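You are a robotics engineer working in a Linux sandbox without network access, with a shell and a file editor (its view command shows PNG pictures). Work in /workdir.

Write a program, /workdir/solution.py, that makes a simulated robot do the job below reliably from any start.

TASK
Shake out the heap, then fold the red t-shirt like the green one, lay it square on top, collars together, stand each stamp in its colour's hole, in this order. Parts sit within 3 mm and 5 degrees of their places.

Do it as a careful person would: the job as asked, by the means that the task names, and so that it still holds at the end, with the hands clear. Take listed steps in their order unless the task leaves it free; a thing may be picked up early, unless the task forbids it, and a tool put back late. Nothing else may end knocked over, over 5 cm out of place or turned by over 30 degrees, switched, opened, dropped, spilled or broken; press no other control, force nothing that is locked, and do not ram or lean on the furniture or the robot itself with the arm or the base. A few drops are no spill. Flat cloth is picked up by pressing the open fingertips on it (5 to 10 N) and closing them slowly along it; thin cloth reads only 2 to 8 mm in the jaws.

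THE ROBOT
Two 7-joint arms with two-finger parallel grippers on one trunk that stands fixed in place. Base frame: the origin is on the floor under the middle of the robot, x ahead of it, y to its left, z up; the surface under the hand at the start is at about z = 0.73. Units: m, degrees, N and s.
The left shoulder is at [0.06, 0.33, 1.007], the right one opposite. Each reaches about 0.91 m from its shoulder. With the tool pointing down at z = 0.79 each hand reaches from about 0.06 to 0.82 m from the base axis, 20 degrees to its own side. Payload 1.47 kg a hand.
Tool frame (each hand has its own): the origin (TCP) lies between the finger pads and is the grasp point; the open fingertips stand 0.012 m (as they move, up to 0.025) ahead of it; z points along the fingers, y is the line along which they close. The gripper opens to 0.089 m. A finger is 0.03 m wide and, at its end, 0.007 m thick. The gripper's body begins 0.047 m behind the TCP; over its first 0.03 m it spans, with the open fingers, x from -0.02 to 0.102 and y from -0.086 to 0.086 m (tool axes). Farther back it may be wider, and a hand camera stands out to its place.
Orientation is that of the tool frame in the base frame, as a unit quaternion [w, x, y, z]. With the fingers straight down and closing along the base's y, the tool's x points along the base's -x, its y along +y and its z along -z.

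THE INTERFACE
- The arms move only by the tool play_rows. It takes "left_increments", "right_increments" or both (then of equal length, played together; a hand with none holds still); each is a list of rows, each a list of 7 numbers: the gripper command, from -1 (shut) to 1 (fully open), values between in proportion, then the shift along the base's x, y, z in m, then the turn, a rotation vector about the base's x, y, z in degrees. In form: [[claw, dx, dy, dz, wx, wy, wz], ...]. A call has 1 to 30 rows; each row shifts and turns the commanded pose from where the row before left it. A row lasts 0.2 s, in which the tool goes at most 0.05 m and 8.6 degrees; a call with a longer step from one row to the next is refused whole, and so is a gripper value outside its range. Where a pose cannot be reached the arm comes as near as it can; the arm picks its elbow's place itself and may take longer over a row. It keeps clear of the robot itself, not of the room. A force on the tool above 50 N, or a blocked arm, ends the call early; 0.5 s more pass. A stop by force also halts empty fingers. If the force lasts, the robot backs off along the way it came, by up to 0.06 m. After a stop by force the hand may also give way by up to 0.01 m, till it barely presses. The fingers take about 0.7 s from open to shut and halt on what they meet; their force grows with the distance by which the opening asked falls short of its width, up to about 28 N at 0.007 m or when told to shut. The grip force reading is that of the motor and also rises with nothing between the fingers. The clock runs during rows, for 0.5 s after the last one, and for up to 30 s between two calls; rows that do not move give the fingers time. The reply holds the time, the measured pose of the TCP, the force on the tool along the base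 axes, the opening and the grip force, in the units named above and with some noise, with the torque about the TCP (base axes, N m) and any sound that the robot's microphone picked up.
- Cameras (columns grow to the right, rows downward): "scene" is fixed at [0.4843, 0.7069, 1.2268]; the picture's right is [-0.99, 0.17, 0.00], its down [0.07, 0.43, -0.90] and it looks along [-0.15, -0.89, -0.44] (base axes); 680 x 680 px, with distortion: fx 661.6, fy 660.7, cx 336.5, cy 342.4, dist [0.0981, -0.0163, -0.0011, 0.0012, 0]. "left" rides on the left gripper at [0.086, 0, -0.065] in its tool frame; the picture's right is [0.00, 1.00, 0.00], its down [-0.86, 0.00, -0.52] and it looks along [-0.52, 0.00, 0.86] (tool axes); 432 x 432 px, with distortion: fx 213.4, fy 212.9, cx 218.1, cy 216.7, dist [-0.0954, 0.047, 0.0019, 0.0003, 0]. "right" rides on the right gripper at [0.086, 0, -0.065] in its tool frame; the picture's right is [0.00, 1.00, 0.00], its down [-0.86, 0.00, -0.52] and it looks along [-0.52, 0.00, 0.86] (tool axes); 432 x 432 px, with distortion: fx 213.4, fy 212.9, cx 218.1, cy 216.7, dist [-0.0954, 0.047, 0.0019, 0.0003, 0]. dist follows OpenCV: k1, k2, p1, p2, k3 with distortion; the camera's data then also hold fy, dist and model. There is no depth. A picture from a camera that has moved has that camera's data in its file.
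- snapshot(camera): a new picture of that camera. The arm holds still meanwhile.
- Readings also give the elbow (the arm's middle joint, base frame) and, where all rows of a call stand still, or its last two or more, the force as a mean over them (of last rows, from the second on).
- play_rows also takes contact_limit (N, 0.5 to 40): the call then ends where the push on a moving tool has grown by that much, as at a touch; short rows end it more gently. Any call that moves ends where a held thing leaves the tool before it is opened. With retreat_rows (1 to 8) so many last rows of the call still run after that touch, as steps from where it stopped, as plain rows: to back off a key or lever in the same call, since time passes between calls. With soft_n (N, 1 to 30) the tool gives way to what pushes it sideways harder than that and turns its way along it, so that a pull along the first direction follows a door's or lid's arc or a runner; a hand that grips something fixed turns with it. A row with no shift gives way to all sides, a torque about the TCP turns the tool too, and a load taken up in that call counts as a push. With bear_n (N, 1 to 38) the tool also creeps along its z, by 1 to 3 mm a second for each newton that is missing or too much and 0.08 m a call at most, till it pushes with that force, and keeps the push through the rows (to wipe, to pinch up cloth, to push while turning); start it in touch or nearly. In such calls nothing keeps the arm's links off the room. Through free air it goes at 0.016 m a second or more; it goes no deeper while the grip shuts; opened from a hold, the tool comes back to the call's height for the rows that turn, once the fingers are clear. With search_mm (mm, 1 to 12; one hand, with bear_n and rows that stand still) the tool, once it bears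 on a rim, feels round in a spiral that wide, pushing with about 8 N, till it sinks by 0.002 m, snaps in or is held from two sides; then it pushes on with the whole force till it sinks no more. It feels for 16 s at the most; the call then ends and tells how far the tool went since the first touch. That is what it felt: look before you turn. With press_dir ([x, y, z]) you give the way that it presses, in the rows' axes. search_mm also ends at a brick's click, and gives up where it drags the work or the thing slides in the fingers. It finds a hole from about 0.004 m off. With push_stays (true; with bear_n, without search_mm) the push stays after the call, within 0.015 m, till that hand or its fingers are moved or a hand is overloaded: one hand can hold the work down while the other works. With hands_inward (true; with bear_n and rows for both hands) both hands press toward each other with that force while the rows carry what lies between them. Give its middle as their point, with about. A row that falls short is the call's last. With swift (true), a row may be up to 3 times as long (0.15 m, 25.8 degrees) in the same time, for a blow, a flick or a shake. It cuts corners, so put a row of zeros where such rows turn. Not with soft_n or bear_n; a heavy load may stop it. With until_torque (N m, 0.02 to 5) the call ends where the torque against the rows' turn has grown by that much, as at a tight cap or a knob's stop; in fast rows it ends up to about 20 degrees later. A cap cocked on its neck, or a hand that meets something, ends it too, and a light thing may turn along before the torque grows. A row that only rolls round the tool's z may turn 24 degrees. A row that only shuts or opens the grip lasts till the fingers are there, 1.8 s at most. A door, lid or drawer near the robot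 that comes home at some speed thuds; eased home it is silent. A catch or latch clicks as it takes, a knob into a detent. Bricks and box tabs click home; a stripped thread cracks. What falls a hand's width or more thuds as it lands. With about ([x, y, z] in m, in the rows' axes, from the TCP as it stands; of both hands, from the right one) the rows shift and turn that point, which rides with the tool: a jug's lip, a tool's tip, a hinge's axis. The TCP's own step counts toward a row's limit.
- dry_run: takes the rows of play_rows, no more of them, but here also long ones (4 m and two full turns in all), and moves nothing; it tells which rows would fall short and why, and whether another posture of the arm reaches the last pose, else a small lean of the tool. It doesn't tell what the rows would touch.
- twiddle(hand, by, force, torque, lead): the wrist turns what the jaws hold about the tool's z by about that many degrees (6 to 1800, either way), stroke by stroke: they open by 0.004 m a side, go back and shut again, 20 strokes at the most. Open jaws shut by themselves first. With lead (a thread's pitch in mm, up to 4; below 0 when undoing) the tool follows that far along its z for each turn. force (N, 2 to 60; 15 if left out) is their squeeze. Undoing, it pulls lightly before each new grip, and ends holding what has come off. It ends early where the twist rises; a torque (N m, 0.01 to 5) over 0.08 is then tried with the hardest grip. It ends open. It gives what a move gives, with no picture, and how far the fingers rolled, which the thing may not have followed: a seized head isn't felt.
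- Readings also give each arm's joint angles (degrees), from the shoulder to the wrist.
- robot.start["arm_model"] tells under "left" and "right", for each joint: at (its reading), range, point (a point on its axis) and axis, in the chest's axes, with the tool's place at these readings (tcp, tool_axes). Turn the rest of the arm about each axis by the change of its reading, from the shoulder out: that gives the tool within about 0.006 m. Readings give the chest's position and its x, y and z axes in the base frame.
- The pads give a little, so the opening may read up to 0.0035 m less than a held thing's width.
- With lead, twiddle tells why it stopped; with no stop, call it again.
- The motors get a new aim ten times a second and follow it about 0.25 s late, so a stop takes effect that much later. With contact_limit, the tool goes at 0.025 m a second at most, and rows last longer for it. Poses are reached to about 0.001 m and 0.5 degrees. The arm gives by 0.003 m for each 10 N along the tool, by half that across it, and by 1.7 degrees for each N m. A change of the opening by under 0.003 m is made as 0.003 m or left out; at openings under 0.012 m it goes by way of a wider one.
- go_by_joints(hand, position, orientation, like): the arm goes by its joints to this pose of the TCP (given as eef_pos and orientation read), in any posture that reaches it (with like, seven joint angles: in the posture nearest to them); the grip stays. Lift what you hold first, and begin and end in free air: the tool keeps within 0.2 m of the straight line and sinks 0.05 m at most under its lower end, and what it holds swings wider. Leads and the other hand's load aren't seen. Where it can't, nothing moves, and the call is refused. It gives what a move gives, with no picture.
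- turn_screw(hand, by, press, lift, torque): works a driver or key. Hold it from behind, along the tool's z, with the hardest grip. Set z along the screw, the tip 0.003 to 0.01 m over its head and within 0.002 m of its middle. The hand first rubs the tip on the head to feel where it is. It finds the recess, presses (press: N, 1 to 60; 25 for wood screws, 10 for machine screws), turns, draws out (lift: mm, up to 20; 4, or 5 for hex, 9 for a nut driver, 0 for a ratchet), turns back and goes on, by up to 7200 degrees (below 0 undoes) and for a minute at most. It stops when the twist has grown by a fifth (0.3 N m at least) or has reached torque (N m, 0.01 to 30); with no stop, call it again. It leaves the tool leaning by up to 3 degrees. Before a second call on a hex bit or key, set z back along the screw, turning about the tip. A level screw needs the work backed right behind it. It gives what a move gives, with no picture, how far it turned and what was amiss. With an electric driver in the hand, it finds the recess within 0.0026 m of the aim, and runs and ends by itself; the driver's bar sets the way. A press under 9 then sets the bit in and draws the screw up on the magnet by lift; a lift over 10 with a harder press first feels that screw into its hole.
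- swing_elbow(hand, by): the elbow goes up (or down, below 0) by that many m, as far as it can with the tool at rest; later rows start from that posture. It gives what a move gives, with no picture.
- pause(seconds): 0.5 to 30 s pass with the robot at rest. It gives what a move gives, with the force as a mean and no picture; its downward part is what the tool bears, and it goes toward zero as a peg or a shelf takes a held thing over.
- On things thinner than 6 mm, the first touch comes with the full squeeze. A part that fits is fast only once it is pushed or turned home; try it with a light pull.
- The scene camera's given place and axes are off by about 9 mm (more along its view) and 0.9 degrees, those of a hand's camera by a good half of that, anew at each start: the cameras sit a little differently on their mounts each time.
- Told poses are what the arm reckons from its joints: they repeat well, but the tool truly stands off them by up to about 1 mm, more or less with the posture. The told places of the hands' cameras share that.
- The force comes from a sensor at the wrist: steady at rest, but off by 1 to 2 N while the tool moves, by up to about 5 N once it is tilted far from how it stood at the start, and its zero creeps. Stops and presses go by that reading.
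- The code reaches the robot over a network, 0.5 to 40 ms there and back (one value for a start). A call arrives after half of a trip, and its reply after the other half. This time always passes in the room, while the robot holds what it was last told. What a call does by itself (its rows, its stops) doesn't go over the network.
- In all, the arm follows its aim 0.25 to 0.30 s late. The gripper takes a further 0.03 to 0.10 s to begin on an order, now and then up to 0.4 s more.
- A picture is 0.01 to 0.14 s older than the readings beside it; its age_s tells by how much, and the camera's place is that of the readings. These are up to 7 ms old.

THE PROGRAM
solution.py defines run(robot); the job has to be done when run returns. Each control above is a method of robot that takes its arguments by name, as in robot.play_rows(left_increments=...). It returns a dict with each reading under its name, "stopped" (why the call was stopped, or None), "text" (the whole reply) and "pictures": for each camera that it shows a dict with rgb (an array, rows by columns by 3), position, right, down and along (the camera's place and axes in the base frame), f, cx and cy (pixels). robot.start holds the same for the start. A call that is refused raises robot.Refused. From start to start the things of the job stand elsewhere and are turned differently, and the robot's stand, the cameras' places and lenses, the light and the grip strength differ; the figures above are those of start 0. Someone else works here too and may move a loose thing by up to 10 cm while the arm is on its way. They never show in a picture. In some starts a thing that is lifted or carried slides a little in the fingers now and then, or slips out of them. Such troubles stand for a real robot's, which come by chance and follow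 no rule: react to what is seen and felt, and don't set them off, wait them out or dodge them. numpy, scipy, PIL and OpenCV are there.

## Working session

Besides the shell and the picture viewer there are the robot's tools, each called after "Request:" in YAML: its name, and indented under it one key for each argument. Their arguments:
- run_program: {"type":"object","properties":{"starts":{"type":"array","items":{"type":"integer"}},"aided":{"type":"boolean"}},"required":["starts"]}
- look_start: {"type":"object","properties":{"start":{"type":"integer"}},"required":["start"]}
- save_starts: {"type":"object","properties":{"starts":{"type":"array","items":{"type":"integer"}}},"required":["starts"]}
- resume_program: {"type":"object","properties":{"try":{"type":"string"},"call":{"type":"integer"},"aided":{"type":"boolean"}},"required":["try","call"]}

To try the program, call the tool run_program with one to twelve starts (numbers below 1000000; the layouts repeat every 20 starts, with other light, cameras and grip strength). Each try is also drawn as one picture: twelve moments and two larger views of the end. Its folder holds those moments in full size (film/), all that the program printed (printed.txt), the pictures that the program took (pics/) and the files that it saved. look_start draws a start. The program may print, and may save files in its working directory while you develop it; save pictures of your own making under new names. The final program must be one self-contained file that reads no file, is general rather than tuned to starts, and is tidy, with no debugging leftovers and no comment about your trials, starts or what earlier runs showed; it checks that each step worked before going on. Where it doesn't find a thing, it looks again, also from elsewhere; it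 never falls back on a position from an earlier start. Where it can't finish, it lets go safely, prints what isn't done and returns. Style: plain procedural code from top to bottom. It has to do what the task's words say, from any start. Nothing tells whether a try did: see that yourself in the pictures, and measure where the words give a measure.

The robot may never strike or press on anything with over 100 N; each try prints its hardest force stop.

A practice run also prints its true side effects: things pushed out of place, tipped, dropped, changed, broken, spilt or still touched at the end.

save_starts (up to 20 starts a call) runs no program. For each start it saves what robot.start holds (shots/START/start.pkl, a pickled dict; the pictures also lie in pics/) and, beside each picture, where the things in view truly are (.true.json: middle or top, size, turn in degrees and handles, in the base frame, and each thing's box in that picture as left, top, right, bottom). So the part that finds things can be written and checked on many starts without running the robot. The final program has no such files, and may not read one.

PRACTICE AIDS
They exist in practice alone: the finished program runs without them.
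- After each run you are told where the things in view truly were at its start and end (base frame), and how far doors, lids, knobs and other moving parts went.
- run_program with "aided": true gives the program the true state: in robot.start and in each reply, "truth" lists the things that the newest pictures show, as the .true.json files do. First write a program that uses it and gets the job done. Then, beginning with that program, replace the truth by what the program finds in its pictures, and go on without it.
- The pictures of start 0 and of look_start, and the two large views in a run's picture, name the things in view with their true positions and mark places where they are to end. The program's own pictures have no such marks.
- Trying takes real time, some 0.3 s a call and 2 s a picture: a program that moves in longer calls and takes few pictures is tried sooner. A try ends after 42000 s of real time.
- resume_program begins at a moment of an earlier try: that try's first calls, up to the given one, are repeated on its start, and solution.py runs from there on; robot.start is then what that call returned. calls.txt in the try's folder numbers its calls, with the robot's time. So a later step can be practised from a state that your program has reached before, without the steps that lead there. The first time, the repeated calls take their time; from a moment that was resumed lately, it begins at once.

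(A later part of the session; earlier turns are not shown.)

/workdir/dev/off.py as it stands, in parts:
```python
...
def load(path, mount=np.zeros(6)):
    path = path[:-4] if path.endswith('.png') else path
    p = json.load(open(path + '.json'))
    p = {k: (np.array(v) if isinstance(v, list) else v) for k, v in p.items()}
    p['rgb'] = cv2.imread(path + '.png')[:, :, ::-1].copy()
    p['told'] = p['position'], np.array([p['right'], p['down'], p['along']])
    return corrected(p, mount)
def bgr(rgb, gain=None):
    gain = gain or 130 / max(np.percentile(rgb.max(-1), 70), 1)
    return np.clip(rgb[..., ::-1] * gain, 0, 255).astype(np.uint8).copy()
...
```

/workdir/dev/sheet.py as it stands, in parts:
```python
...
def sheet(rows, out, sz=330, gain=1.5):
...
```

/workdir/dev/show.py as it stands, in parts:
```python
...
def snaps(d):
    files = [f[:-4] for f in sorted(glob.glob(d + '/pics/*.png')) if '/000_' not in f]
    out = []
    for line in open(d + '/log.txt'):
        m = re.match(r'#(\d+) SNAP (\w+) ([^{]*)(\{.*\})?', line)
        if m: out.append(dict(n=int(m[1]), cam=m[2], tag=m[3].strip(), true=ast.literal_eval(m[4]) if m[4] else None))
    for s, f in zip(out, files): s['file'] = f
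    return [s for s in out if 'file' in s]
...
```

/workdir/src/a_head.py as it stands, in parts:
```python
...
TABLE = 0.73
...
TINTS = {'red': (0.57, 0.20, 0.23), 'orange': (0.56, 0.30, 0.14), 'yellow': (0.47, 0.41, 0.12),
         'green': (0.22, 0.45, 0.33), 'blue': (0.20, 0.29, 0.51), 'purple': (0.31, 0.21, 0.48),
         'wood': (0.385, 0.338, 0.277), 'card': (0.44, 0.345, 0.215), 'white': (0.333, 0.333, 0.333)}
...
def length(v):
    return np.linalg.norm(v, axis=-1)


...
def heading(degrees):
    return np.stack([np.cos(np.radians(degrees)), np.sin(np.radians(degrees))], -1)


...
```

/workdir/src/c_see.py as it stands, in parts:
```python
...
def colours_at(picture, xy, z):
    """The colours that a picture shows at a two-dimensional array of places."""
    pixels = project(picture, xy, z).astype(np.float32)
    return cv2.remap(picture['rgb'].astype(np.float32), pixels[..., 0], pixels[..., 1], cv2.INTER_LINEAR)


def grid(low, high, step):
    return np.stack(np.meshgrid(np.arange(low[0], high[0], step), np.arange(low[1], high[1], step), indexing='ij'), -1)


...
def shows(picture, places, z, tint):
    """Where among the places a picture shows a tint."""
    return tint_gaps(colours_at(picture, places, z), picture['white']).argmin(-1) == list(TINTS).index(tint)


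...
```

```bash
cd /workdir; grep -n -B3 -A3 'up to' runs/009_start8/log.txt runs/009_start0/log.txt | cut -c1-330; grep -E '\* (close|hole|depth)' runs/009_start5/log.txt runs/009_start9/log.txt | cut -c1-120
```

```text
runs/009_start8/log.txt-91-  * stamp blue [ 0.5562 -0.2751] 0.0426 [  0.5562  -0.2751   0.86   180.      -0.       0.       0.044 ] [-77. -11.  76.  94.  10.  89.  -1.]
runs/009_start8/log.txt-92-#68 go_by_joints n=0 t=131.5 dt=3.2 real=2 | r [ 0.52   -0.27    1.1195] w=0.0888 F=[0.1, -0.2, 0.1] J=[-73, -8, 74, 94, 8, 88, 1]
runs/009_start8/log.txt-93-#69 play_rows n=9 t=134.0 dt=2.5 real=2 | r [ 0.5453 -0.2772  0.9519] w=0.044 F=[-0.2, -0.9, -0.2] J=[-55, 11, 66, 114, -13, 63, 16]
runs/009_start8/log.txt:94:   > the right forearm leant on something, up to 78 N
runs/009_start8/log.txt-95-   > hardest press of base, trunk or arm so far: 67 N
runs/009_start8/log.txt-96-   > stops so far: 1
runs/009_start8/log.txt-97-   > stopped in row 6 (right hand): the arm was blocked (forearm on something outside); the commanded pose is now the measured one
--
runs/009_start8/log.txt-116-   > hardest press of base, trunk or arm so far: 67 N
runs/009_start8/log.txt-117-   > stops so far: 1
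runs/009_start8/log.txt-118-#77 play_rows n=9 t=145.9 dt=2.4 real=1 | r [ 0.5423 -0.2761  0.957 ] w=0.0445 F=[-0.1, -0.3, -0.1] J=[-58, 10, 68, 114, -11, 64, 15]
runs/009_start8/log.txt:119:   > the right forearm leant on something, up to 34 N
runs/009_start8/log.txt-120-   > hardest press of base, trunk or arm so far: 67 N
runs/009_start8/log.txt-121-   > stops so far: 2
runs/009_start8/log.txt-122-   > stopped in row 6 (right hand): the arm was blocked (forearm on something outside); the commanded pose is now the measured one
--
runs/009_start0/log.txt-195-#141 play_rows n=5 t=242.2 dt=1.8 real=1 | r [ 0.4792 -0.1218  0.8596] w=0.0396 F=[0.2, 0.0, -0.1] J=[-92, -17, 117, 126, 21, 48, 11]
runs/009_start0/log.txt-196-#142 SNAP right
runs/009_start0/log.txt-197-#143 play_rows n=7 t=245.0 dt=2.8 real=3 | r [ 0.5197 -0.2687  1.1197] w=0.0888 F=[0.0, 0.2, -0.4] J=[-88, 11, 103, 94, -10, 89, 16]
runs/009_start0/log.txt:198:   > the right forearm leant on something, up to 27 N
runs/009_start0/log.txt-199-  * ended 1798782538.0131
runs/009_start5/log.txt:  * close look [ 0.6162 -0.2574]
runs/009_start5/log.txt:  * hole [ 0.2514 -0.1271] [ 0.2514 -0.1287]
runs/009_start5/log.txt:  * depth 0.0
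runs/009_start5/log.txt:  * close look [ 0.6569 -0.3789]
runs/009_start5/log.txt:  * hole [ 0.2974 -0.1269] [ 0.299  -0.1288]
runs/009_start5/log.txt:  * depth 0.0003
runs/009_start5/log.txt:  * close look [ 0.6616 -0.1981]
runs/009_start5/log.txt:  * hole [ 0.3434 -0.1268] [ 0.345  -0.1291]
runs/009_start5/log.txt:  * depth 0.0003
runs/009_start5/log.txt:  * close look [ 0.6737 -0.2849]
runs/009_start5/log.txt:  * hole [ 0.3893 -0.1267] [ 0.3913 -0.1293]
runs/009_start5/log.txt:  * depth 0.0184
runs/009_start5/log.txt:  * depth 0.0016
runs/009_start5/log.txt:  * close look [ 0.6081 -0.1361]
runs/009_start5/log.txt:  * hole [ 0.4352 -0.1265] [ 0.4285 -0.1251]
runs/009_start5/log.txt:  * depth 0.0005
runs/009_start5/log.txt:  * close look [ 0.6206 -0.3086]
runs/009_start5/log.txt:  * hole [ 0.4811 -0.1263] None
runs/009_start5/log.txt:  * depth 0.0182
runs/009_start5/log.txt:  * depth 0.0178
runs/009_start9/log.txt:  * close look [ 0.5609 -0.1895]
runs/009_start9/log.txt:  * hole [ 0.2512 -0.1286] [ 0.2537 -0.1278]
runs/009_start9/log.txt:  * depth -0.0004
runs/009_start9/log.txt:  * close look [ 0.6592 -0.3806]
runs/009_start9/log.txt:  * hole [ 0.2973 -0.1287] [ 0.3006 -0.1279]
runs/009_start9/log.txt:  * depth 0.0003
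runs/009_start9/log.txt:  * close look None
runs/009_start9/log.txt:  * close look None
runs/009_start9/log.txt:  * close look [ 0.5535 -0.2635]
runs/009_start9/log.txt:  * hole [ 0.3893 -0.1289] [ 0.3937 -0.1282]
runs/009_start9/log.txt:  * depth 0.0179
runs/009_start9/log.txt:  * depth 0.0049
runs/009_start9/log.txt:  * close look [ 0.6169 -0.1854]
runs/009_start9/log.txt:  * hole [ 0.4352 -0.1289] [ 0.4331 -0.1321]
runs/009_start9/log.txt:  * depth 0.018
runs/009_start9/log.txt:  * depth 0.0049
runs/009_start9/log.txt:  * close look [ 0.6504 -0.2561]
runs/009_start9/log.txt:  * hole [ 0.481 -0.129] [ 0.474  -0.1298]
runs/009_start9/log.txt:  * depth 0.0002
```

```bash
cd /workdir; ls runs/005_start0 runs/005_start0/pics | head -60; cat dev/sheet.py dev/show.py; grep -v '^   >' runs/005_start0/log.txt | cut -c1-200 | head -70
```

```text
runs/005_start0:
calls.txt
film
film.png
log.txt
pics
printed.txt
solution.py

runs/005_start0/pics:
000_left.json
000_left.png
000_right.json
000_right.png
000_scene.json
000_scene.png
012_scene.json
012_scene.png
014_right.json
014_right.png
021_scene.json
021_scene.png
024_left.json
024_left.png
029_scene.json
029_scene.png
033_scene.json
033_scene.png
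034_left.json
034_left.png
038_left.json
038_left.png
043_scene.json
043_scene.png
046_scene.json
046_scene.png
047_left.json
047_left.png
050_left.json
050_left.png
055_scene.json
055_scene.png
059_scene.json
059_scene.png
060_left.json
060_left.png
064_left.json
064_left.png
import sys, glob, cv2, numpy as np
def sheet(rows, out, sz=330, gain=1.5):
    n = max(len(r) for r in rows)
    R = []
    for r in rows:
        ims = []
        for f in r:
            im = cv2.imread(f) if isinstance(f, str) else f
            s = sz / max(im.shape[:2])
            im = cv2.resize(im, None, fx=s, fy=s, interpolation=cv2.INTER_AREA if s < 1 else cv2.INTER_CUBIC)
            pad = np.zeros((sz, sz, 3), np.uint8); pad[:im.shape[0], :im.shape[1]] = np.clip(im * (gain if isinstance(f, str) else 1.0), 0, 255)[:sz, :sz]
            if isinstance(f, str):
                p = f.split('/'); cv2.putText(pad, p[1].split('_')[-1][5:] + ':' + p[-1][:-4], (3, 14), 0, 0.45, (0, 255, 255))
            ims.append(pad)
        ims += [np.zeros((sz, sz, 3), np.uint8)] * (n - len(ims))
        R.append(np.hstack(ims))
    cv2.imwrite(out, np.vstack(R))
if __name__ == '__main__':
    rows = [[f for f in sorted(glob.glob(d + '/pics/*.png')) if '/000_' not in f] for d in sys.argv[1:]]
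    sheet(rows, 'tmp/a.png', 280)
"""Contact sheet of tagged pictures: hand pictures as top views, with true corners."""
import sys, re, ast, glob, os
sys.path.insert(0, '/workdir/dev')
from vis import *
from sheet import sheet
def snaps(d):
    files = [f[:-4] for f in sorted(glob.glob(d + '/pics/*.png')) if '/000_' not in f]
    out = []
    for line in open(d + '/log.txt'):
        m = re.match(r'#(\d+) SNAP (\w+) ([^{]*)(\{.*\})?', line)
        if m: out.append(dict(n=int(m[1]), cam=m[2], tag=m[3].strip(), true=ast.literal_eval(m[4]) if m[4] else None))
    for s, f in zip(out, files): s['file'] = f
    return [s for s in out if 'file' in s]
def draw(s, d, box=(0.15, 0.85, -0.15, 0.55), res=0.002, z=0.734):
    p = load(s['file'])
    g = 110 / np.median(p['rgb'][:200].mean(-1))
    if s['cam'] == 'scene' or s['tag'].startswith(('hang', 'raw')):
        im = np.clip(p['rgb'][:, :, ::-1] * g, 0, 255).astype(np.uint8).copy()
        px = lambda q: tuple(int(v) for v in project(p, np.array(q)))
    else:
        im = top(p, z, *box, res, grid=False, gain=g)
        px = lambda q: (int((box[3] - q[1]) / res), int((box[1] - q[0]) / res))
    k = im.shape[0] / 350
    if s['true']:
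        for q, n in zip(s['true']['own_corners'] + [s['true']['neck']], 'H H U U N'.split()):
            cv2.circle(im, px(q), int(3 * k), dict(H=(255, 255, 0), U=(0, 255, 0), N=(255, 0, 0))[n], -1)
    cv2.putText(im, '%s #%d %s' % (d.split('start')[-1], s['n'], s['tag']), (3, int(16 * k)), 0, 0.55 * k, (0, 255, 255), int(round(k)))
    return im
if __name__ == '__main__':
    pat, sz = sys.argv[1], int(sys.argv[2])
    per = int(os.environ.get('PER', 1))
    rows = [[draw(s, d) for s in snaps(d) if re.search(pat, s['cam'] + ' ' + s['tag'])] for d in sys.argv[3:]]
    rows = [sum(rows[i:i + per], []) for i in range(0, len(rows), per)]
    sheet(rows, 'tmp/a.png', sz)
layout 0 1798769366.9669094
#1 play_rows n=5 t=1.6 dt=1.6 real=1 | l [0.4202 0.2803 1.1198] w=0.0888 F=[-0.1, -0.3, -0.2] J=[25, -22, -13, 113, -5, 88, -167] | r [ 0.4198 -0.1801  1.1202] w=0.0888 F=[0.6, 0.0, -0.1] J=[-74, -54,
#2 play_rows n=10 t=4.2 dt=2.6 real=2 | l [0.4204 0.2803 1.1203] w=0.0888 F=[-0.3, -0.3, 0.0] J=[-8, -22, 12, 113, 4, 89, 24] | r [ 0.4201 -0.1807  1.1194] w=0.0888 F=[0.4, 0.1, 0.1] J=[-29, -23, 40, 
#3 swing_elbow n=0 t=5.0 dt=0.8 real=1 | l [0.4205 0.2802 1.1201] w=0.0888 F=[-0.3, -0.3, -0.3] J=[-7, -22, 12, 113, 4, 89, 23] | r [ 0.4198 -0.1805  1.1196] w=0.0888 F=[0.1, 0.0, 0.2] J=[-29, -23, 40
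#4 swing_elbow n=0 t=6.0 dt=1.0 real=1 | l [0.4205 0.2803 1.1201] w=0.0888 F=[-0.2, -0.1, 0.0] J=[-7, -22, 12, 113, 4, 89, 23] | r [ 0.4197 -0.1804  1.1194] w=0.0888 F=[0.1, 0.2, 0.2] J=[-20, -20, 34,
#5 play_rows n=17 t=10.0 dt=4.0 real=76 | l [0.3749 0.0742 0.7605] w=0.006 F=[0.6, 0.5, 8.8] J=[16, 13, 22, 143, -12, 25, -10] | r [ 0.4198 -0.1805  1.1195] w=0.0888 F=[0.2, 0.0, 0.0] J=[-20, -20, 34,
#6 play_rows n=1 t=10.9 dt=0.9 real=38 | l [0.3718 0.076  0.7938] w=0.004 F=[0.1, 0.1, -0.4] J=[14, 7, 25, 143, -5, 32, -15] | r [ 0.4199 -0.1804  1.1195] w=0.0888 F=[0.2, -0.2, 0.0] J=[-20, -20, 34, 
#7 play_rows n=12 t=14.7 dt=3.8 real=125 | l [0.4199 0.199  1.2696] w=0.0036 F=[-0.3, -0.3, -0.8] J=[0, -5, 17, 71, 2, 114, 18] | r [ 0.4198 -0.2003  1.0999] w=0.0888 F=[-0.2, -0.1, 0.0] J=[-14, -23, 
#8 play_rows n=7 t=18.9 dt=4.2 real=118 | l [0.4202 0.1985 1.2192] w=0.004 F=[-0.3, 0.0, -0.6] J=[-7, -12, 22, 87, 5, 104, 15] | r [ 0.4198 -0.2003  1.0999] w=0.0888 F=[0.2, -0.2, 0.2] J=[-14, -23, 22
#9 SNAP scene hang {'lies_open': 0.12, 'own_corners': [[0.433, 0.188, 0.788], [0.44, 0.241, 0.818], [0.356, 0.177, 1.02], [0.441, 0.154, 0.932]], 'neck': [0.429, 0.181, 1.163], 'top_z': 1.205}
#10 play_rows n=17 t=23.1 dt=4.2 real=128 | l [0.4191 0.4993 0.775 ] w=0.004 F=[0.1, -0.5, 1.3] J=[-24, 8, -1, 144, 1, 27, -26] | r [0.4492 0.1001 1.1193] w=0.0888 F=[0.2, 0.0, 0.0] J=[-4, 1, 52, 100,
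#11 SNAP right rope {'lies_open': 0.36, 'own_corners': [[0.437, 0.12, 0.739], [0.452, 0.172, 0.735], [0.332, 0.36, 0.734], [0.452, 0.252, 0.77]], 'neck': [0.419, 0.47, 0.747], 'top_z': 0.78}
tip [0.426 0.114] length 0.3860466293079112
#12 play_rows n=16 t=28.2 dt=5.1 real=136 | l [0.4197 0.4999 0.774 ] w=0.0604 F=[0.3, -0.1, -0.2] J=[-24, 8, -1, 144, 1, 27, -26] | r [0.429  0.1247 0.7575] w=0.0056 F=[0.0, 0.7, 2.1] J=[24, 43, 32, 9
#13 play_rows n=1 t=29.1 dt=0.9 real=25 | l [0.4198 0.4998 0.7741] w=0.0604 F=[0.3, -0.2, -0.2] J=[-24, 8, -1, 144, 1, 27, -26] | r [0.429  0.1248 0.7938] w=0.0056 F=[0.2, 0.4, 0.3] J=[23, 39, 33, 98,
#14 play_rows n=13 t=32.8 dt=3.7 real=80 | l [0.4203 0.4992 1.0997] w=0.0604 F=[-0.1, -0.1, 0.0] J=[-27, -23, 0, 120, 5, 74, -19] | r [0.4202 0.1189 1.2692] w=0.0036 F=[0.0, -0.2, -0.4] J=[11, 14, 52,
#15 play_rows n=7 t=33.9 dt=1.1 real=19 | l [0.4202 0.4993 1.0996] w=0.0604 F=[0.7, -0.1, -0.3] J=[-27, -23, 0, 120, 5, 74, -19] | r [0.4186 0.1185 1.3203] w=0.0036 F=[-0.2, -0.1, -0.5] J=[40, 32, 45,
#16 SNAP scene hang {'lies_open': 0.13, 'own_corners': [[0.43, 0.131, 1.306], [0.409, 0.189, 1.063], [0.46, 0.049, 0.834], [0.401, 0.177, 0.966]], 'neck': [0.419, 0.101, 0.869], 'top_z': 1.316}
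#17 play_rows n=18 t=39.1 dt=5.2 real=114 | l [0.5008 0.3299 1.1197] w=0.0888 F=[0.1, -0.3, 0.0] J=[-16, -27, 13, 126, 9, 56, -7] | r [ 0.4001 -0.0406  0.7897] w=0.0036 F=[0.1, 0.2, 0.0] J=[-20, 18, 5
#18 SNAP left rope {'lies_open': 0.36, 'own_corners': [[0.407, -0.029, 0.772], [0.475, 0.182, 0.778], [0.399, 0.234, 0.731], [0.378, 0.266, 0.76]], 'neck': [0.412, 0.342, 0.734], 'top_z': 0.788}
tip [0.434 0.374] length 0.4153937890724901
#19 play_rows n=19 t=43.5 dt=4.4 real=110 | l [0.4308 0.3595 0.7578] w=0.006 F=[-0.5, -0.3, 6.3] J=[-37, 9, 31, 149, -11, 23, 94] | r [ 0.4001 -0.0406  0.7897] w=0.0036 F=[0.0, 0.1, -0.3] J=[-20, 18, 
#20 play_rows n=1 t=44.2 dt=0.7 real=27 | l [0.4294 0.3597 0.7934] w=0.0052 F=[0.3, -0.4, -0.3] J=[-38, 1, 34, 150, -2, 29, 87] | r [ 0.4002 -0.0405  0.7897] w=0.0036 F=[0.0, 0.0, 0.0] J=[-20, 18, 54,
#21 play_rows n=10 t=47.7 dt=3.5 real=106 | l [0.4704 0.3696 1.2289] w=0.0052 F=[0.1, -0.6, -0.8] J=[-40, -5, 31, 78, 3, 107, 86] | r [ 0.4705 -0.0306  1.2291] w=0.0036 F=[0.0, 0.3, -0.3] J=[-94, -22,
#22 SNAP scene before stretch {'lies_open': 0.25, 'own_corners': [[0.479, -0.022, 1.208], [0.525, 0.088, 0.981], [0.457, 0.312, 1.1], [0.42, 0.196, 1.012]], 'neck': [0.452, 0.348, 1.169], 'top_z': 1.2
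#23 play_rows n=6 t=49.8 dt=2.1 real=54 | l [0.4707 0.397  1.2284] w=0.0052 F=[0.1, -2.7, -0.5] J=[-41, -4, 29, 77, 2, 106, 83] | r [ 0.4699 -0.0581  1.2291] w=0.004 F=[0.2, 2.2, 0.1] J=[-88, -18, 102
STRETCH 0.45510124148369446 [0.1, -2.7, -0.5] [0.2, 2.2, 0.1]
#24 play_rows n=7 t=54.2 dt=4.4 real=123 | l [0.47   0.3955 1.2901] w=0.0052 F=[-0.2, -1.9, -0.3] J=[-35, 8, 32, 52, -5, 122, 88] | r [ 0.47   -0.0557  1.2868] w=0.004 F=[-0.1, 2.6, -0.2] J=[-136, -29
#25 SNAP scene hang2 {'lies_open': 0.22, 'own_corners': [[0.479, -0.047, 1.266], [0.5, 0.089, 1.05], [0.458, 0.307, 1.173], [0.423, 0.176, 1.102]], 'neck': [0.458, 0.359, 1.221], 'top_z': 1.294}
#26 SNAP left hang2 {'lies_open': 0.22, 'own_corners': [[0.479, -0.047, 1.266], [0.5, 0.089, 1.05], [0.458, 0.307, 1.173], [0.423, 0.177, 1.101]], 'neck': [0.458, 0.359, 1.222], 'top_z': 1.294}
#27 play_rows n=20 t=60.0 dt=5.8 real=176 | l [0.2493 0.394  0.7684] w=0.0052 F=[0.0, -2.4, 0.4] J=[3, -32, -39, 181, -40, 31, 98] | r [ 0.2487 -0.0577  0.7677] w=0.0036 F=[0.5, 2.1, 0.8] J=[-77, 0, 1
#28 play_rows n=18 t=62.7 dt=2.7 real=46 | l [0.2644 0.3853 0.864 ] w=0.0884 F=[0.1, 0.3, 0.1] J=[9, -58, -29, 174, -28, 61, 94] | r [ 0.2572 -0.0529  0.8582] w=0.0396 F=[0.0, -0.1, -0.1] J=[-84, 21, 
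#29 SNAP left laid {'lies_open': 0.52, 'own_corners': [[0.247, -0.062, 0.735], [0.462, 0.077, 0.733], [0.332, 0.299, 0.737], [0.359, 0.166, 0.731]], 'neck': [0.283, 0.355, 0.732], 'top_z': 0.766}
PAIR (0, 3) [0.013  0.0313 0.0278 0.0262] [array([ 0.234, -0.062]), array([0.384, 0.174])]
#30 play_rows n=12 t=65.7 dt=3.0 real=51 | l [0.3676 0.1663 0.7598] w=0.006 F=[-1.5, 0.0, 5.9] J=[50, 4, -21, 154, 5, 22, 82] | r [ 0.2516 -0.0563  0.7578] w=0.0032 F=[0.4, 0.1, 3.2] J=[-69, -4, 126, 
#31 play_rows n=1 t=66.5 dt=0.8 real=28 | l [0.3668 0.1675 0.7942] w=0.0052 F=[0.5, 0.2, 0.1] J=[50, -3, -22, 154, -2, 29, 87] | r [ 0.2509 -0.0573  0.7941] w=0.0032 F=[0.5, 0.1, -0.1] J=[-74, 9, 126,
#32 play_rows n=12 t=67.6 dt=1.1 real=38 | l [0.3694 0.1663 0.8659] w=0.0052 F=[1.7, 1.0, 4.4] J=[50, -16, -22, 151, -9, 43, 92] | r [ 0.2502 -0.0551  0.8607] w=0.0032 F=[0.0, 0.6, 0.7] J=[-80, 24, 13
#33 SNAP scene before stretch {'lies_open': 0.24, 'own_corners': [[0.248, -0.06, 0.848], [0.369, 0.128, 0.732], [0.384, 0.257, 0.742], [0.369, 0.164, 0.838]], 'neck': [0.323, 0.302, 0.732], 'top_z': 0
#34 play_rows n=29 t=70.2 dt=2.6 real=77 | l [0.3805 0.203  0.8631] w=0.0052 F=[-0.9, -2.5, -0.3] J=[46, -17, -25, 152, -10, 44, 86] | r [ 0.2828 -0.0607  0.8618] w=0.0032 F=[0.9, 2.0, -0.2] J=[-79, 2
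STRETCH 0.28121996728539744 [-0.9, -2.5, -0.3] [0.9, 2.0, -0.2]
#35 play_rows n=10 t=71.0 dt=0.8 real=30 | l [0.3882 0.2004 0.8825] w=0.0052 F=[4.1, -2.6, 7.1] J=[44, -18, -23, 149, -9, 46, 86] | r [ 0.2855 -0.0607  0.8721] w=0.0032 F=[0.4, 1.4, 0.0] J=[-79, 23, 1
#36 SNAP scene hang2 {'lies_open': 0.23, 'own_corners': [[0.284, -0.065, 0.859], [0.383, 0.151, 0.762], [0.441, 0.257, 0.739], [0.388, 0.199, 0.854]], 'neck': [0.377, 0.301, 0.732], 'top_z': 0.873}
#37 SNAP left hang2 {'lies_open': 0.23, 'own_corners': [[0.284, -0.066, 0.858], [0.391, 0.148, 0.762], [0.442, 0.258, 0.738], [0.385, 0.199, 0.852]], 'neck': [0.377, 0.3, 0.732], 'top_z': 0.871}
#38 play_rows n=24 t=72.1 dt=1.1 real=35 | l [0.4301 0.203  0.9108] w=0.0052 F=[0.4, -1.0, 2.1] J=[43, -15, -24, 142, -8, 48, 82] | r [ 0.3435 -0.0571  0.9074] w=0.0032 F=[0.6, 1.0, -0.3] J=[-80, 22, 
#39 play_rows n=13 t=74.2 dt=2.1 real=42 | l [0.4444 0.2036 0.8833] w=0.0888 F=[0.7, -0.5, 0.3] J=[43, -10, -24, 144, -7, 40, 72] | r [ 0.3528 -0.0737  0.8729] w=0.04 F=[0.2, -0.3, -0.3] J=[-79, 20, 1
#40 SNAP left laid {'lies_open': 0.28, 'own_corners': [[0.333, -0.086, 0.754], [0.448, 0.127, 0.742], [0.474, 0.258, 0.743], [0.397, 0.163, 0.79]], 'neck': [0.412, 0.293, 0.732], 'top_z': 0.829}
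PAIR (0, 1) [0.0064 0.0092 0.0204 0.045 ] [array([ 0.328, -0.082]), array([0.454, 0.12 ])]
#41 play_rows n=9 t=76.8 dt=2.6 real=93 | l [0.4373 0.1252 0.7636] w=0.0096 F=[-5.1, 3.1, 22.1] J=[46, 16, -17, 137, 9, 29, 80] | r [ 0.3409 -0.0699  0.758 ] w=0.0044 F=[0.1, 0.1, 0.0] J=[-78, -18, 12
#42 play_rows n=1 t=77.6 dt=0.8 real=46 | l [0.4351 0.1262 0.7914] w=0.0068 F=[-0.3, -0.1, -0.4] J=[47, 11, -18, 137, 6, 33, 82] | r [ 0.3412 -0.0704  0.795 ] w=0.0044 F=[0.5, 0.1, 0.1] J=[-64, -10, 1
#43 play_rows n=12 t=80.9 dt=3.3 real=129 | l [0.4677 0.2797 1.2277] w=0.0068 F=[0.1, -0.6, -0.7] J=[37, -5, -28, 78, -2, 107, 93] | r [0.4707 0.0601 1.2304] w=0.0044 F=[0.2, 0.0, 0.2] J=[-91, -23, 11
#44 SNAP scene before stretch {'lies_open': 0.12, 'own_corners': [[0.469, 0.041, 1.224], [0.47, 0.286, 1.205], [0.521, 0.344, 0.93], [0.461, 0.289, 1.154]], 'neck': [0.466, 0.327, 0.947], 'top_z': 1.2
#45 play_rows n=16 t=82.5 dt=1.6 real=60 | l [0.4679 0.2929 1.2271] w=0.0068 F=[-0.2, -1.4, -0.5] J=[36, -5, -28, 78, -2, 107, 91] | r [0.4704 0.0455 1.2302] w=0.0044 F=[0.2, 1.9, -0.6] J=[-87, -21, 1
STRETCH 0.24743205127872986 [-0.2, -1.4, -0.5] [0.2, 1.9, -0.6]
#46 play_rows n=7 t=88.3 dt=5.8 real=208 | l [0.4702 0.2908 1.1904] w=0.0068 F=[-0.1, -1.0, 0.0] J=[35, -9, -26, 88, -3, 100, 93] | r [0.4693 0.047  1.1904] w=0.0044 F=[0.2, 1.3, -0.2] J=[-114, -7, 15
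#47 SNAP scene hang2 {'lies_open': 0.12, 'own_corners': [[0.468, 0.028, 1.184], [0.472, 0.297, 1.167], [0.516, 0.345, 0.889], [0.464, 0.296, 1.116]], 'neck': [0.462, 0.321, 0.907], 'top_z': 1.201}
#48 SNAP left hang2 {'lies_open': 0.12, 'own_corners': [[0.468, 0.028, 1.184], [0.472, 0.297, 1.168], [0.516, 0.345, 0.889], [0.464, 0.296, 1.116]], 'neck': [0.462, 0.322, 0.907], 'top_z': 1.201}
#49 play_rows n=19 t=93.5 dt=5.2 real=181 | l [0.6791 0.2908 0.7684] w=0.0068 F=[-0.5, -1.5, 0.2] J=[24, 46, -26, 89, 24, 51, 74] | r [0.6804 0.0466 0.7689] w=0.004 F=[0.0, 1.6, -0.3] J=[-130, -65, 14
#50 play_rows n=17 t=98.3 dt=4.8 real=42 | l [0.5749 0.2186 1.0747] w=0.0884 F=[0.2, 0.0, 0.0] J=[34, -7, -21, 113, -2, 53, 18] | r [ 0.4723 -0.152   1.0094] w=0.04 F=[0.1, 0.0, -0.2] J=[-112, 13, 136
#51 SNAP left laid {'lies_open': 0.44, 'own_corners': [[0.727, 0.043, 0.736], [0.703, 0.292, 0.733], [0.456, 0.356, 0.731], [0.63, 0.295, 0.741]], 'neck': [0.431, 0.323, 0.732], 'top_z': 0.763}
total 2584.2548797130585
```

View /workdir/start0/pics/000_scene.png

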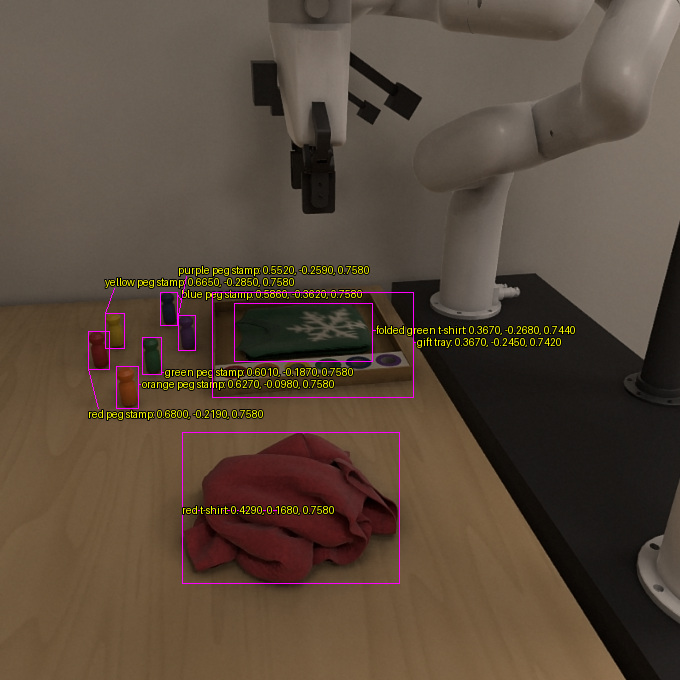

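```bash
cd /workdir; ls -d runs/005_*; PER=2 python3 dev/show.py laid 320 runs/005_start{1,2,4,5,6,11,16,17}; python3 -c "
import json;print(json.dumps([t for t in json.load(open('shots/0/pics/000_scene.true.json')) if 'shirt' in t['name'] or 'tray' in t['name']]))" 2>&1 | cut -c1-1800
```

```text
runs/005_start0
runs/005_start1
runs/005_start11
runs/005_start13
runs/005_start15
runs/005_start16
runs/005_start17
runs/005_start2
runs/005_start3
runs/005_start4
runs/005_start5
runs/005_start6
Traceback (most recent call last):
  File "<string>", line 2, in <module>
    import json;print(json.dumps([t for t in json.load(open('shots/0/pics/000_scene.true.json')) if 'shirt' in t['name'] or 'tray' in t['name']]))
                                                                                                               ~^^^^^^^^
TypeError: string indices must be integers, not 'str'
```

View /workdir/tmp/a.png

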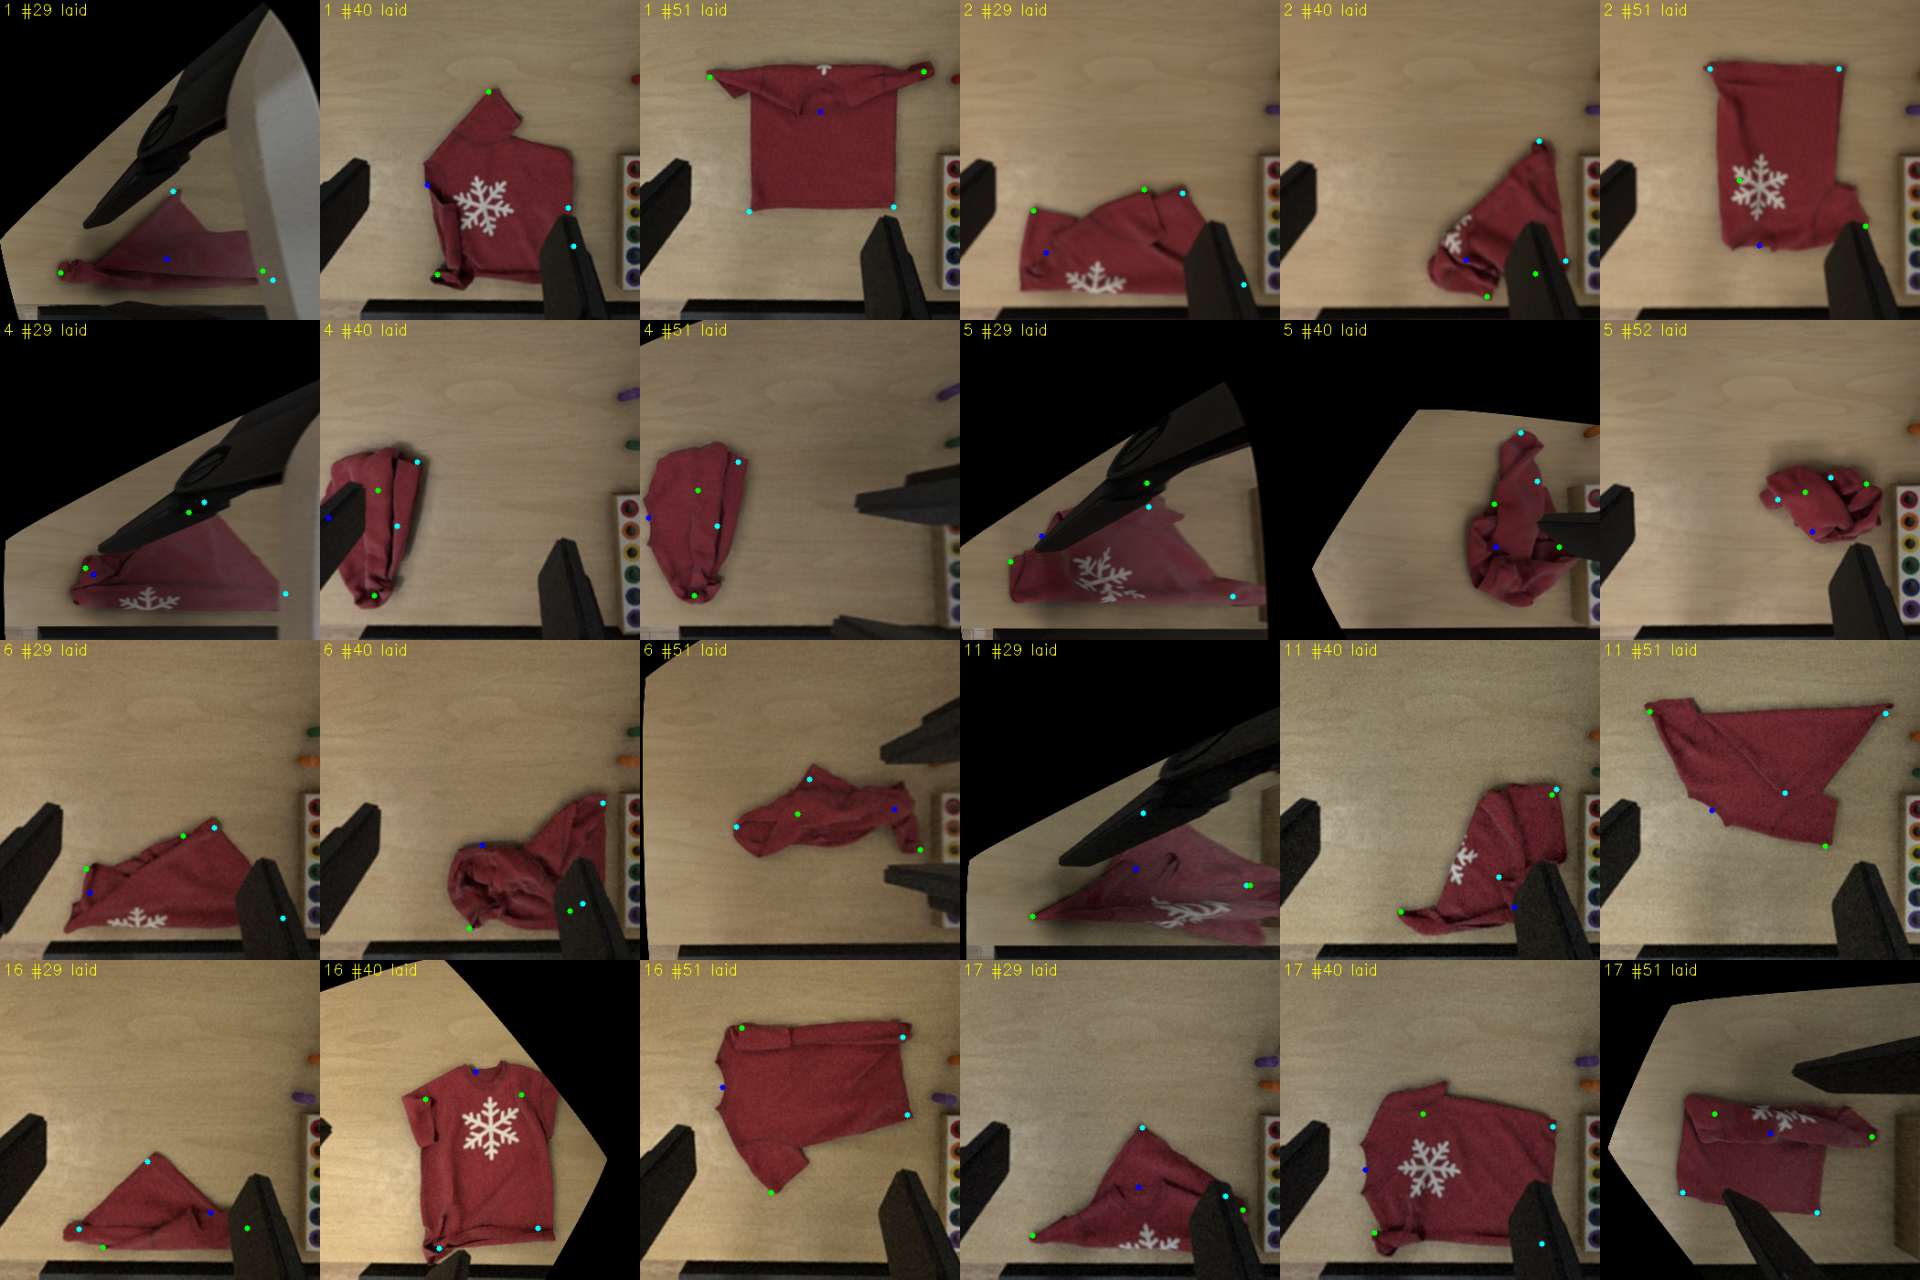

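```bash
cd /workdir; which gcc cc clang tcc g++ rustc go; python3 -c "import numba" 2>&1 | tail -1; grep -A1 SWIFT runs/005_start3/log.txt | grep -v '^--' | cut -c1-110 | paste - - | cut -c1-140; grep -A1 plain runs/005_start3/log.txt | cut -c1-100; for s in 1 2 16 17; do grep laid runs/005_start$s/log.txt | cut -c1-48; done; python3 -c "
import json;d=json.load(open('shots/0/pics/000_scene.true.json'));print(d.keys())
for t in d['things'] if 'things' in d else list(d.values())[-1]:
    if 'shirt' in t['name'] or 'tray' in t['name']: print(t)"
```

```text
ModuleNotFoundError: No module named 'numba'
SWIFT updown 2	#5 play_rows n=6 t=8.3 dt=1.9 real=1 | l [0.4198 0.2798 1.121 ] w=0.0888 F=[0.0, -0.7, -0.2] J=[-2, -21, 8, 11
SWIFT updown 0	#6 play_rows n=6 t=10.1 dt=1.8 real=1 | l [0.4203 0.2801 1.1191] w=0.0888 F=[-0.8, -0.1, -0.4] J=[-2, -22, 8, 
SWIFT updown0 2	#7 play_rows n=12 t=13.1 dt=3.0 real=2 | l [0.4198 0.28   1.1201] w=0.0888 F=[0.5, -0.2, -0.2] J=[-2, -21, 8, 
SWIFT updown0 0	#8 play_rows n=12 t=16.2 dt=3.1 real=3 | l [0.4201 0.2792 1.1197] w=0.0888 F=[0.2, -0.2, 0.3] J=[-2, -21, 8, 1
SWIFT small 2	#9 play_rows n=8 t=18.5 dt=2.3 real=1 | l [0.4207 0.2797 1.1205] w=0.0888 F=[0.3, -0.2, 0.4] J=[-2, -21, 8, 11
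SWIFT small 0	#10 play_rows n=8 t=20.7 dt=2.2 real=2 | l [0.4205 0.2799 1.1189] w=0.0888 F=[-0.1, -0.4, 0.5] J=[-2, -21, 8, 
SWIFT two 2	#11 play_rows n=8 t=23.0 dt=2.3 real=1 | l [0.4202 0.2796 1.1197] w=0.0888 F=[0.2, -0.2, -0.1] J=[-2, -21, 8, 
SWIFT two 0	#12 play_rows n=8 t=25.3 dt=2.3 real=2 | l [0.4197 0.2799 1.1196] w=0.0888 F=[0.0, -0.2, 0.4] J=[-2, -22, 8, 1
SWIFT long 2	#13 play_rows n=6 t=27.3 dt=2.0 real=2 | l [0.4202 0.2797 1.12  ] w=0.0888 F=[0.3, -0.2, 0.3] J=[-2, -21, 8, 1
SWIFT long 0	#14 play_rows n=6 t=29.2 dt=1.9 real=1 | l [0.4202 0.2794 1.1205] w=0.0888 F=[0.1, -0.4, 0.8] J=[-2, -21, 8, 1
SWIFT wrist	#15 play_rows n=6 t=31.9 dt=2.7 real=2 | l [0.4203 0.2798 1.1199] w=0.0888 F=[0.6, -0.3, 0.4] J=[-4, -22, 10, 
plain
#16 play_rows n=8 t=34.9 dt=3.0 real=3 | l [0.4199 0.2803 1.1188] w=0.0888 F=[-0.2, -0.3, 0.2] J=[-4
#29 SNAP left laid {'lies_open': 0.37, 'own_corn
#40 SNAP left laid {'lies_open': 0.7, 'own_corne
#51 SNAP left laid {'lies_open': 0.72, 'own_corn
#29 SNAP left laid {'lies_open': 0.55, 'own_corn
#40 SNAP left laid {'lies_open': 0.42, 'own_corn
#51 SNAP left laid {'lies_open': 0.72, 'own_corn
#29 SNAP left laid {'lies_open': 0.36, 'own_corn
#40 SNAP left laid {'lies_open': 0.73, 'own_corn
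#51 SNAP left laid {'lies_open': 0.73, 'own_corn
#29 SNAP left laid {'lies_open': 0.47, 'own_corn
#40 SNAP left laid {'lies_open': 0.84, 'own_corn
#51 SNAP left laid {'lies_open': 0.52, 'own_corn
dict_keys(['time_s', 'things'])
{'name': 'red t-shirt', 'centre': [0.429, 0.168, 0.758], 'corners': [[0.328, 0.217, 0.741], [0.348, 0.072, 0.737], [0.523, 0.135, 0.768], [0.53, 0.232, 0.742]], 'top_z': 0.803, 'own_corners': [[0.465, 0.223, 0.732], [0.373, 0.222, 0.732], [0.338, 0.201, 0.731], [0.52, 0.186, 0.731]], 'lies_open': 0.2, 'neck': [0.379, 0.08, 0.732], 'box': [182, 432, 399, 583]}
{'name': 'folded green t-shirt', 'centre': [0.367, -0.268, 0.744], 'size': [0.189, 0.229, 0.021], 'yaw': -91.0, 'tilt': 0, 'foot_top_z': [0.734, 0.755], 'box': [234, 303, 372, 361]}
{'name': 'gift tray', 'centre': [0.367, -0.245, 0.742], 'size': [0.29, 0.29, 0.024], 'yaw': -90.0, 'tilt': 0, 'foot_top_z': [0.73, 0.754], 'box': [212, 292, 413, 397]}which: no gcc in (/usr/local/sbin:/usr/local/bin:/usr/sbin:/usr/bin:/sbin:/bin)
which: no cc in (/usr/local/sbin:/usr/local/bin:/usr/sbin:/usr/bin:/sbin:/bin)
which: no clang in (/usr/local/sbin:/usr/local/bin:/usr/sbin:/usr/bin:/sbin:/bin)
which: no tcc in (/usr/local/sbin:/usr/local/bin:/usr/sbin:/usr/bin:/sbin:/bin)
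which: no g++ in (/usr/local/sbin:/usr/local/bin:/usr/sbin:/usr/bin:/sbin:/bin)
which: no rustc in (/usr/local/sbin:/usr/local/bin:/usr/sbin:/usr/bin:/sbin:/bin)
which: no go in (/usr/local/sbin:/usr/local/bin:/usr/sbin:/usr/bin:/sbin:/bin)
```

```bash
cd /workdir; cat > src/d_shirt.py <<'EOF'


# ---------------------------------------------------------------- seeing the shirt

# Half of the spread shirt's outline: across from its middle line, and up from its hem.
HEM, ARMPIT, CUFF_LOW, CUFF, SHOULDER, NECK = np.array([(0.16, 0), (0.16, 0.24), (0.185, 0.21), (0.24, 0.29), (0.135, 0.367), (0.052, 0.412)])
HALF = np.array([(0, 0), HEM, ARMPIT, CUFF_LOW, CUFF, SHOULDER, NECK, (0.03, 0.401), (0, 0.397)])
OUTLINE = np.r_[HALF, HALF[-2:0:-1] * (-1, 1)]
CELL = 0.002


def placed(pose, points):
    """Where points of a pattern lie at a pose: (x, y, the direction of the pattern's second axis)."""
    pose, points = np.asarray(pose), np.asarray(points)
    return pose[..., :2] + points[..., :1] * heading(pose[..., 2] - 90) + points[..., 1:] * heading(pose[..., 2])


def local(pose, places):
    """The reverse of `placed`."""
    pose = np.asarray(pose)
    off = places - pose[..., :2]
    return np.stack([(off * heading(pose[..., 2] - 90)).sum(-1), (off * heading(pose[..., 2])).sum(-1)], -1)


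def along(corners, step=0.006):
    """Points along a line through some corners."""
    return np.concatenate([np.linspace(a, b, int(length(b - a) / step) + 2)[:-1] for a, b in zip(corners, corners[1:])])


def solid_patch(mask):
    """The largest patch of a mask with its holes filled, and the cells of its rim; or None."""
    closed = cv2.morphologyEx(mask.astype(np.uint8), cv2.MORPH_CLOSE, cv2.getStructuringElement(cv2.MORPH_ELLIPSE, (5, 5)))
    rims = cv2.findContours(closed, cv2.RETR_EXTERNAL, cv2.CHAIN_APPROX_NONE)[0]
    rim = max(rims, key=cv2.contourArea, default=None)
    if rim is None or cv2.contourArea(rim) * CELL ** 2 < 0.005:
        return None
    return cv2.fillPoly(np.zeros_like(closed), [rim], 1) > 0, rim[:, 0, ::-1]


def garment(pictures, around, z, tint):
    """What pictures show of a garment: the places of its cloth, its rim and its white print; or None."""
    places = grid(np.array(around) - 0.45, np.array(around) + 0.45, CELL)
    cloth = np.any([shows(picture, places, z, tint) for picture in pictures], 0)
    near = cv2.morphologyEx(cloth.astype(np.uint8), cv2.MORPH_CLOSE, cv2.getStructuringElement(cv2.MORPH_ELLIPSE, (15, 15))) > 0
    white = shows(pictures[-1], places, z, 'white') & near & (colours_at(pictures[-1], places, z).sum(-1) > 0.5 * pictures[-1]['white'].sum())
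    found = solid_patch(cloth | white)
    return found and {'cloth': places[found[0]], 'rim': places[tuple(found[1].T)], 'print': places[found[0] & white]}


def fit_pattern(shirt):
    """The pose at which the spread shirt's outline best follows the rim."""
    low = np.array([-0.3, -0.06])
    inside = cv2.fillPoly(np.zeros((300, 270), np.uint8), [np.round((OUTLINE - low) / CELL)[:, ::-1].astype(np.int32)], 1)
    off = CELL * (cv2.distanceTransform(1 - inside, cv2.DIST_L2, 5) - cv2.distanceTransform(inside, cv2.DIST_L2, 5) + inside)
    rim = shirt['rim'][::5]

    def scores(poses, blur):
        cells = np.clip(np.round((local(poses[:, None], rim) - low) / CELL).astype(int), 0, np.array(off.shape) - 1)
        gaps = off[cells[..., 0], cells[..., 1]]
        return (np.exp(-(gaps / blur) ** 2) - np.clip(gaps / 0.03, 0, 1)).sum(1)

    def around(span, step, turns):
        return np.array([(*shift, turn) for shift in grid((-span, -span), (span + 1e-6, span + 1e-6), step).reshape(-1, 2) for turn in turns])

    def moved(pose, changes):
        turns = pose[2] + changes[:, 2]
        return np.c_[placed(pose, (0, 0.22)) + changes[:, :2] - 0.22 * heading(turns), turns]

    poses = moved(np.r_[shirt['cloth'].mean(0) - (0.22, 0), 0], around(0.06, 0.01, range(0, 360, 4)))
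    poses = np.concatenate([moved(pose, around(0.008, 0.002, range(-3, 4))) for pose in poses[np.argsort(-scores(poses, 0.012))[:12]]])
    return poses[np.argmax(scores(poses, 0.006))]


def gap(shirt, pose, points):
    """How far points of the pattern lie from the shirt's rim, at the most."""
    return length(placed(pose, np.reshape(points, (-1, 1, 2))) - shirt['rim']).min(1).max()
EOF
cat > tmp/t2.py <<'EOF'
import sys; sys.path.insert(0,'/workdir/dev')
import show
from off import *
import time
ims=[]
for k in (1,2,11,15,16,17,13,0):
    d=f'runs/005_start{k}'
    for s in show.snaps(d):
        if s['tag']!='laid' or s['true']['lies_open']<0.5: continue
        p=load(s['file']); 
        wood=np.median(colours_at(p,grid((0.3,0.0),(0.8,0.5),0.01),TABLE).reshape(-1,3),0)
        px=colours_at(p,grid((0.3,0.0),(0.8,0.5),0.01),TABLE).reshape(-1,3); px=px[px[:,1]>np.percentile(px[:,1],60)]; wood=np.median(px,0)
        p['white']=wood/np.array(TINTS['wood'])/3*1.35
        t=time.time(); sh=garment([p],(0.47,0.17),0.734,'red'); pose=fit_pattern(sh); t=time.time()-t
        G=grid((0.15,-0.15),(0.85,0.55),0.0015); im=bgr(colours_at(p,G,0.734))[::-1,::-1].copy()
        pix=lambda q:np.round(np.c_[(0.55-q[:,1])/0.0015,(0.85-q[:,0])/0.0015]).astype(np.int32)
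        cv2.polylines(im,[pix(sh['rim'])],True,(0,255,0)); cv2.polylines(im,[pix(placed(pose,OUTLINE))],True,(255,255,0))
        cv2.putText(im,'%d#%d A=%.3f print=%d t=%.1f'%(k,s['n'],len(sh['cloth'])*CELL**2,len(sh['print']),t),(3,18),0,0.6,(0,255,255),1)
        ims.append(im)
sheet([ims[i:i+4] for i in range(0,len(ims),4)],'tmp/a.png',466)
print(cv2.contourArea(OUTLINE.astype(np.float32)))
EOF
python3 tmp/t2.py
```

```text
0.13671800129894907
```

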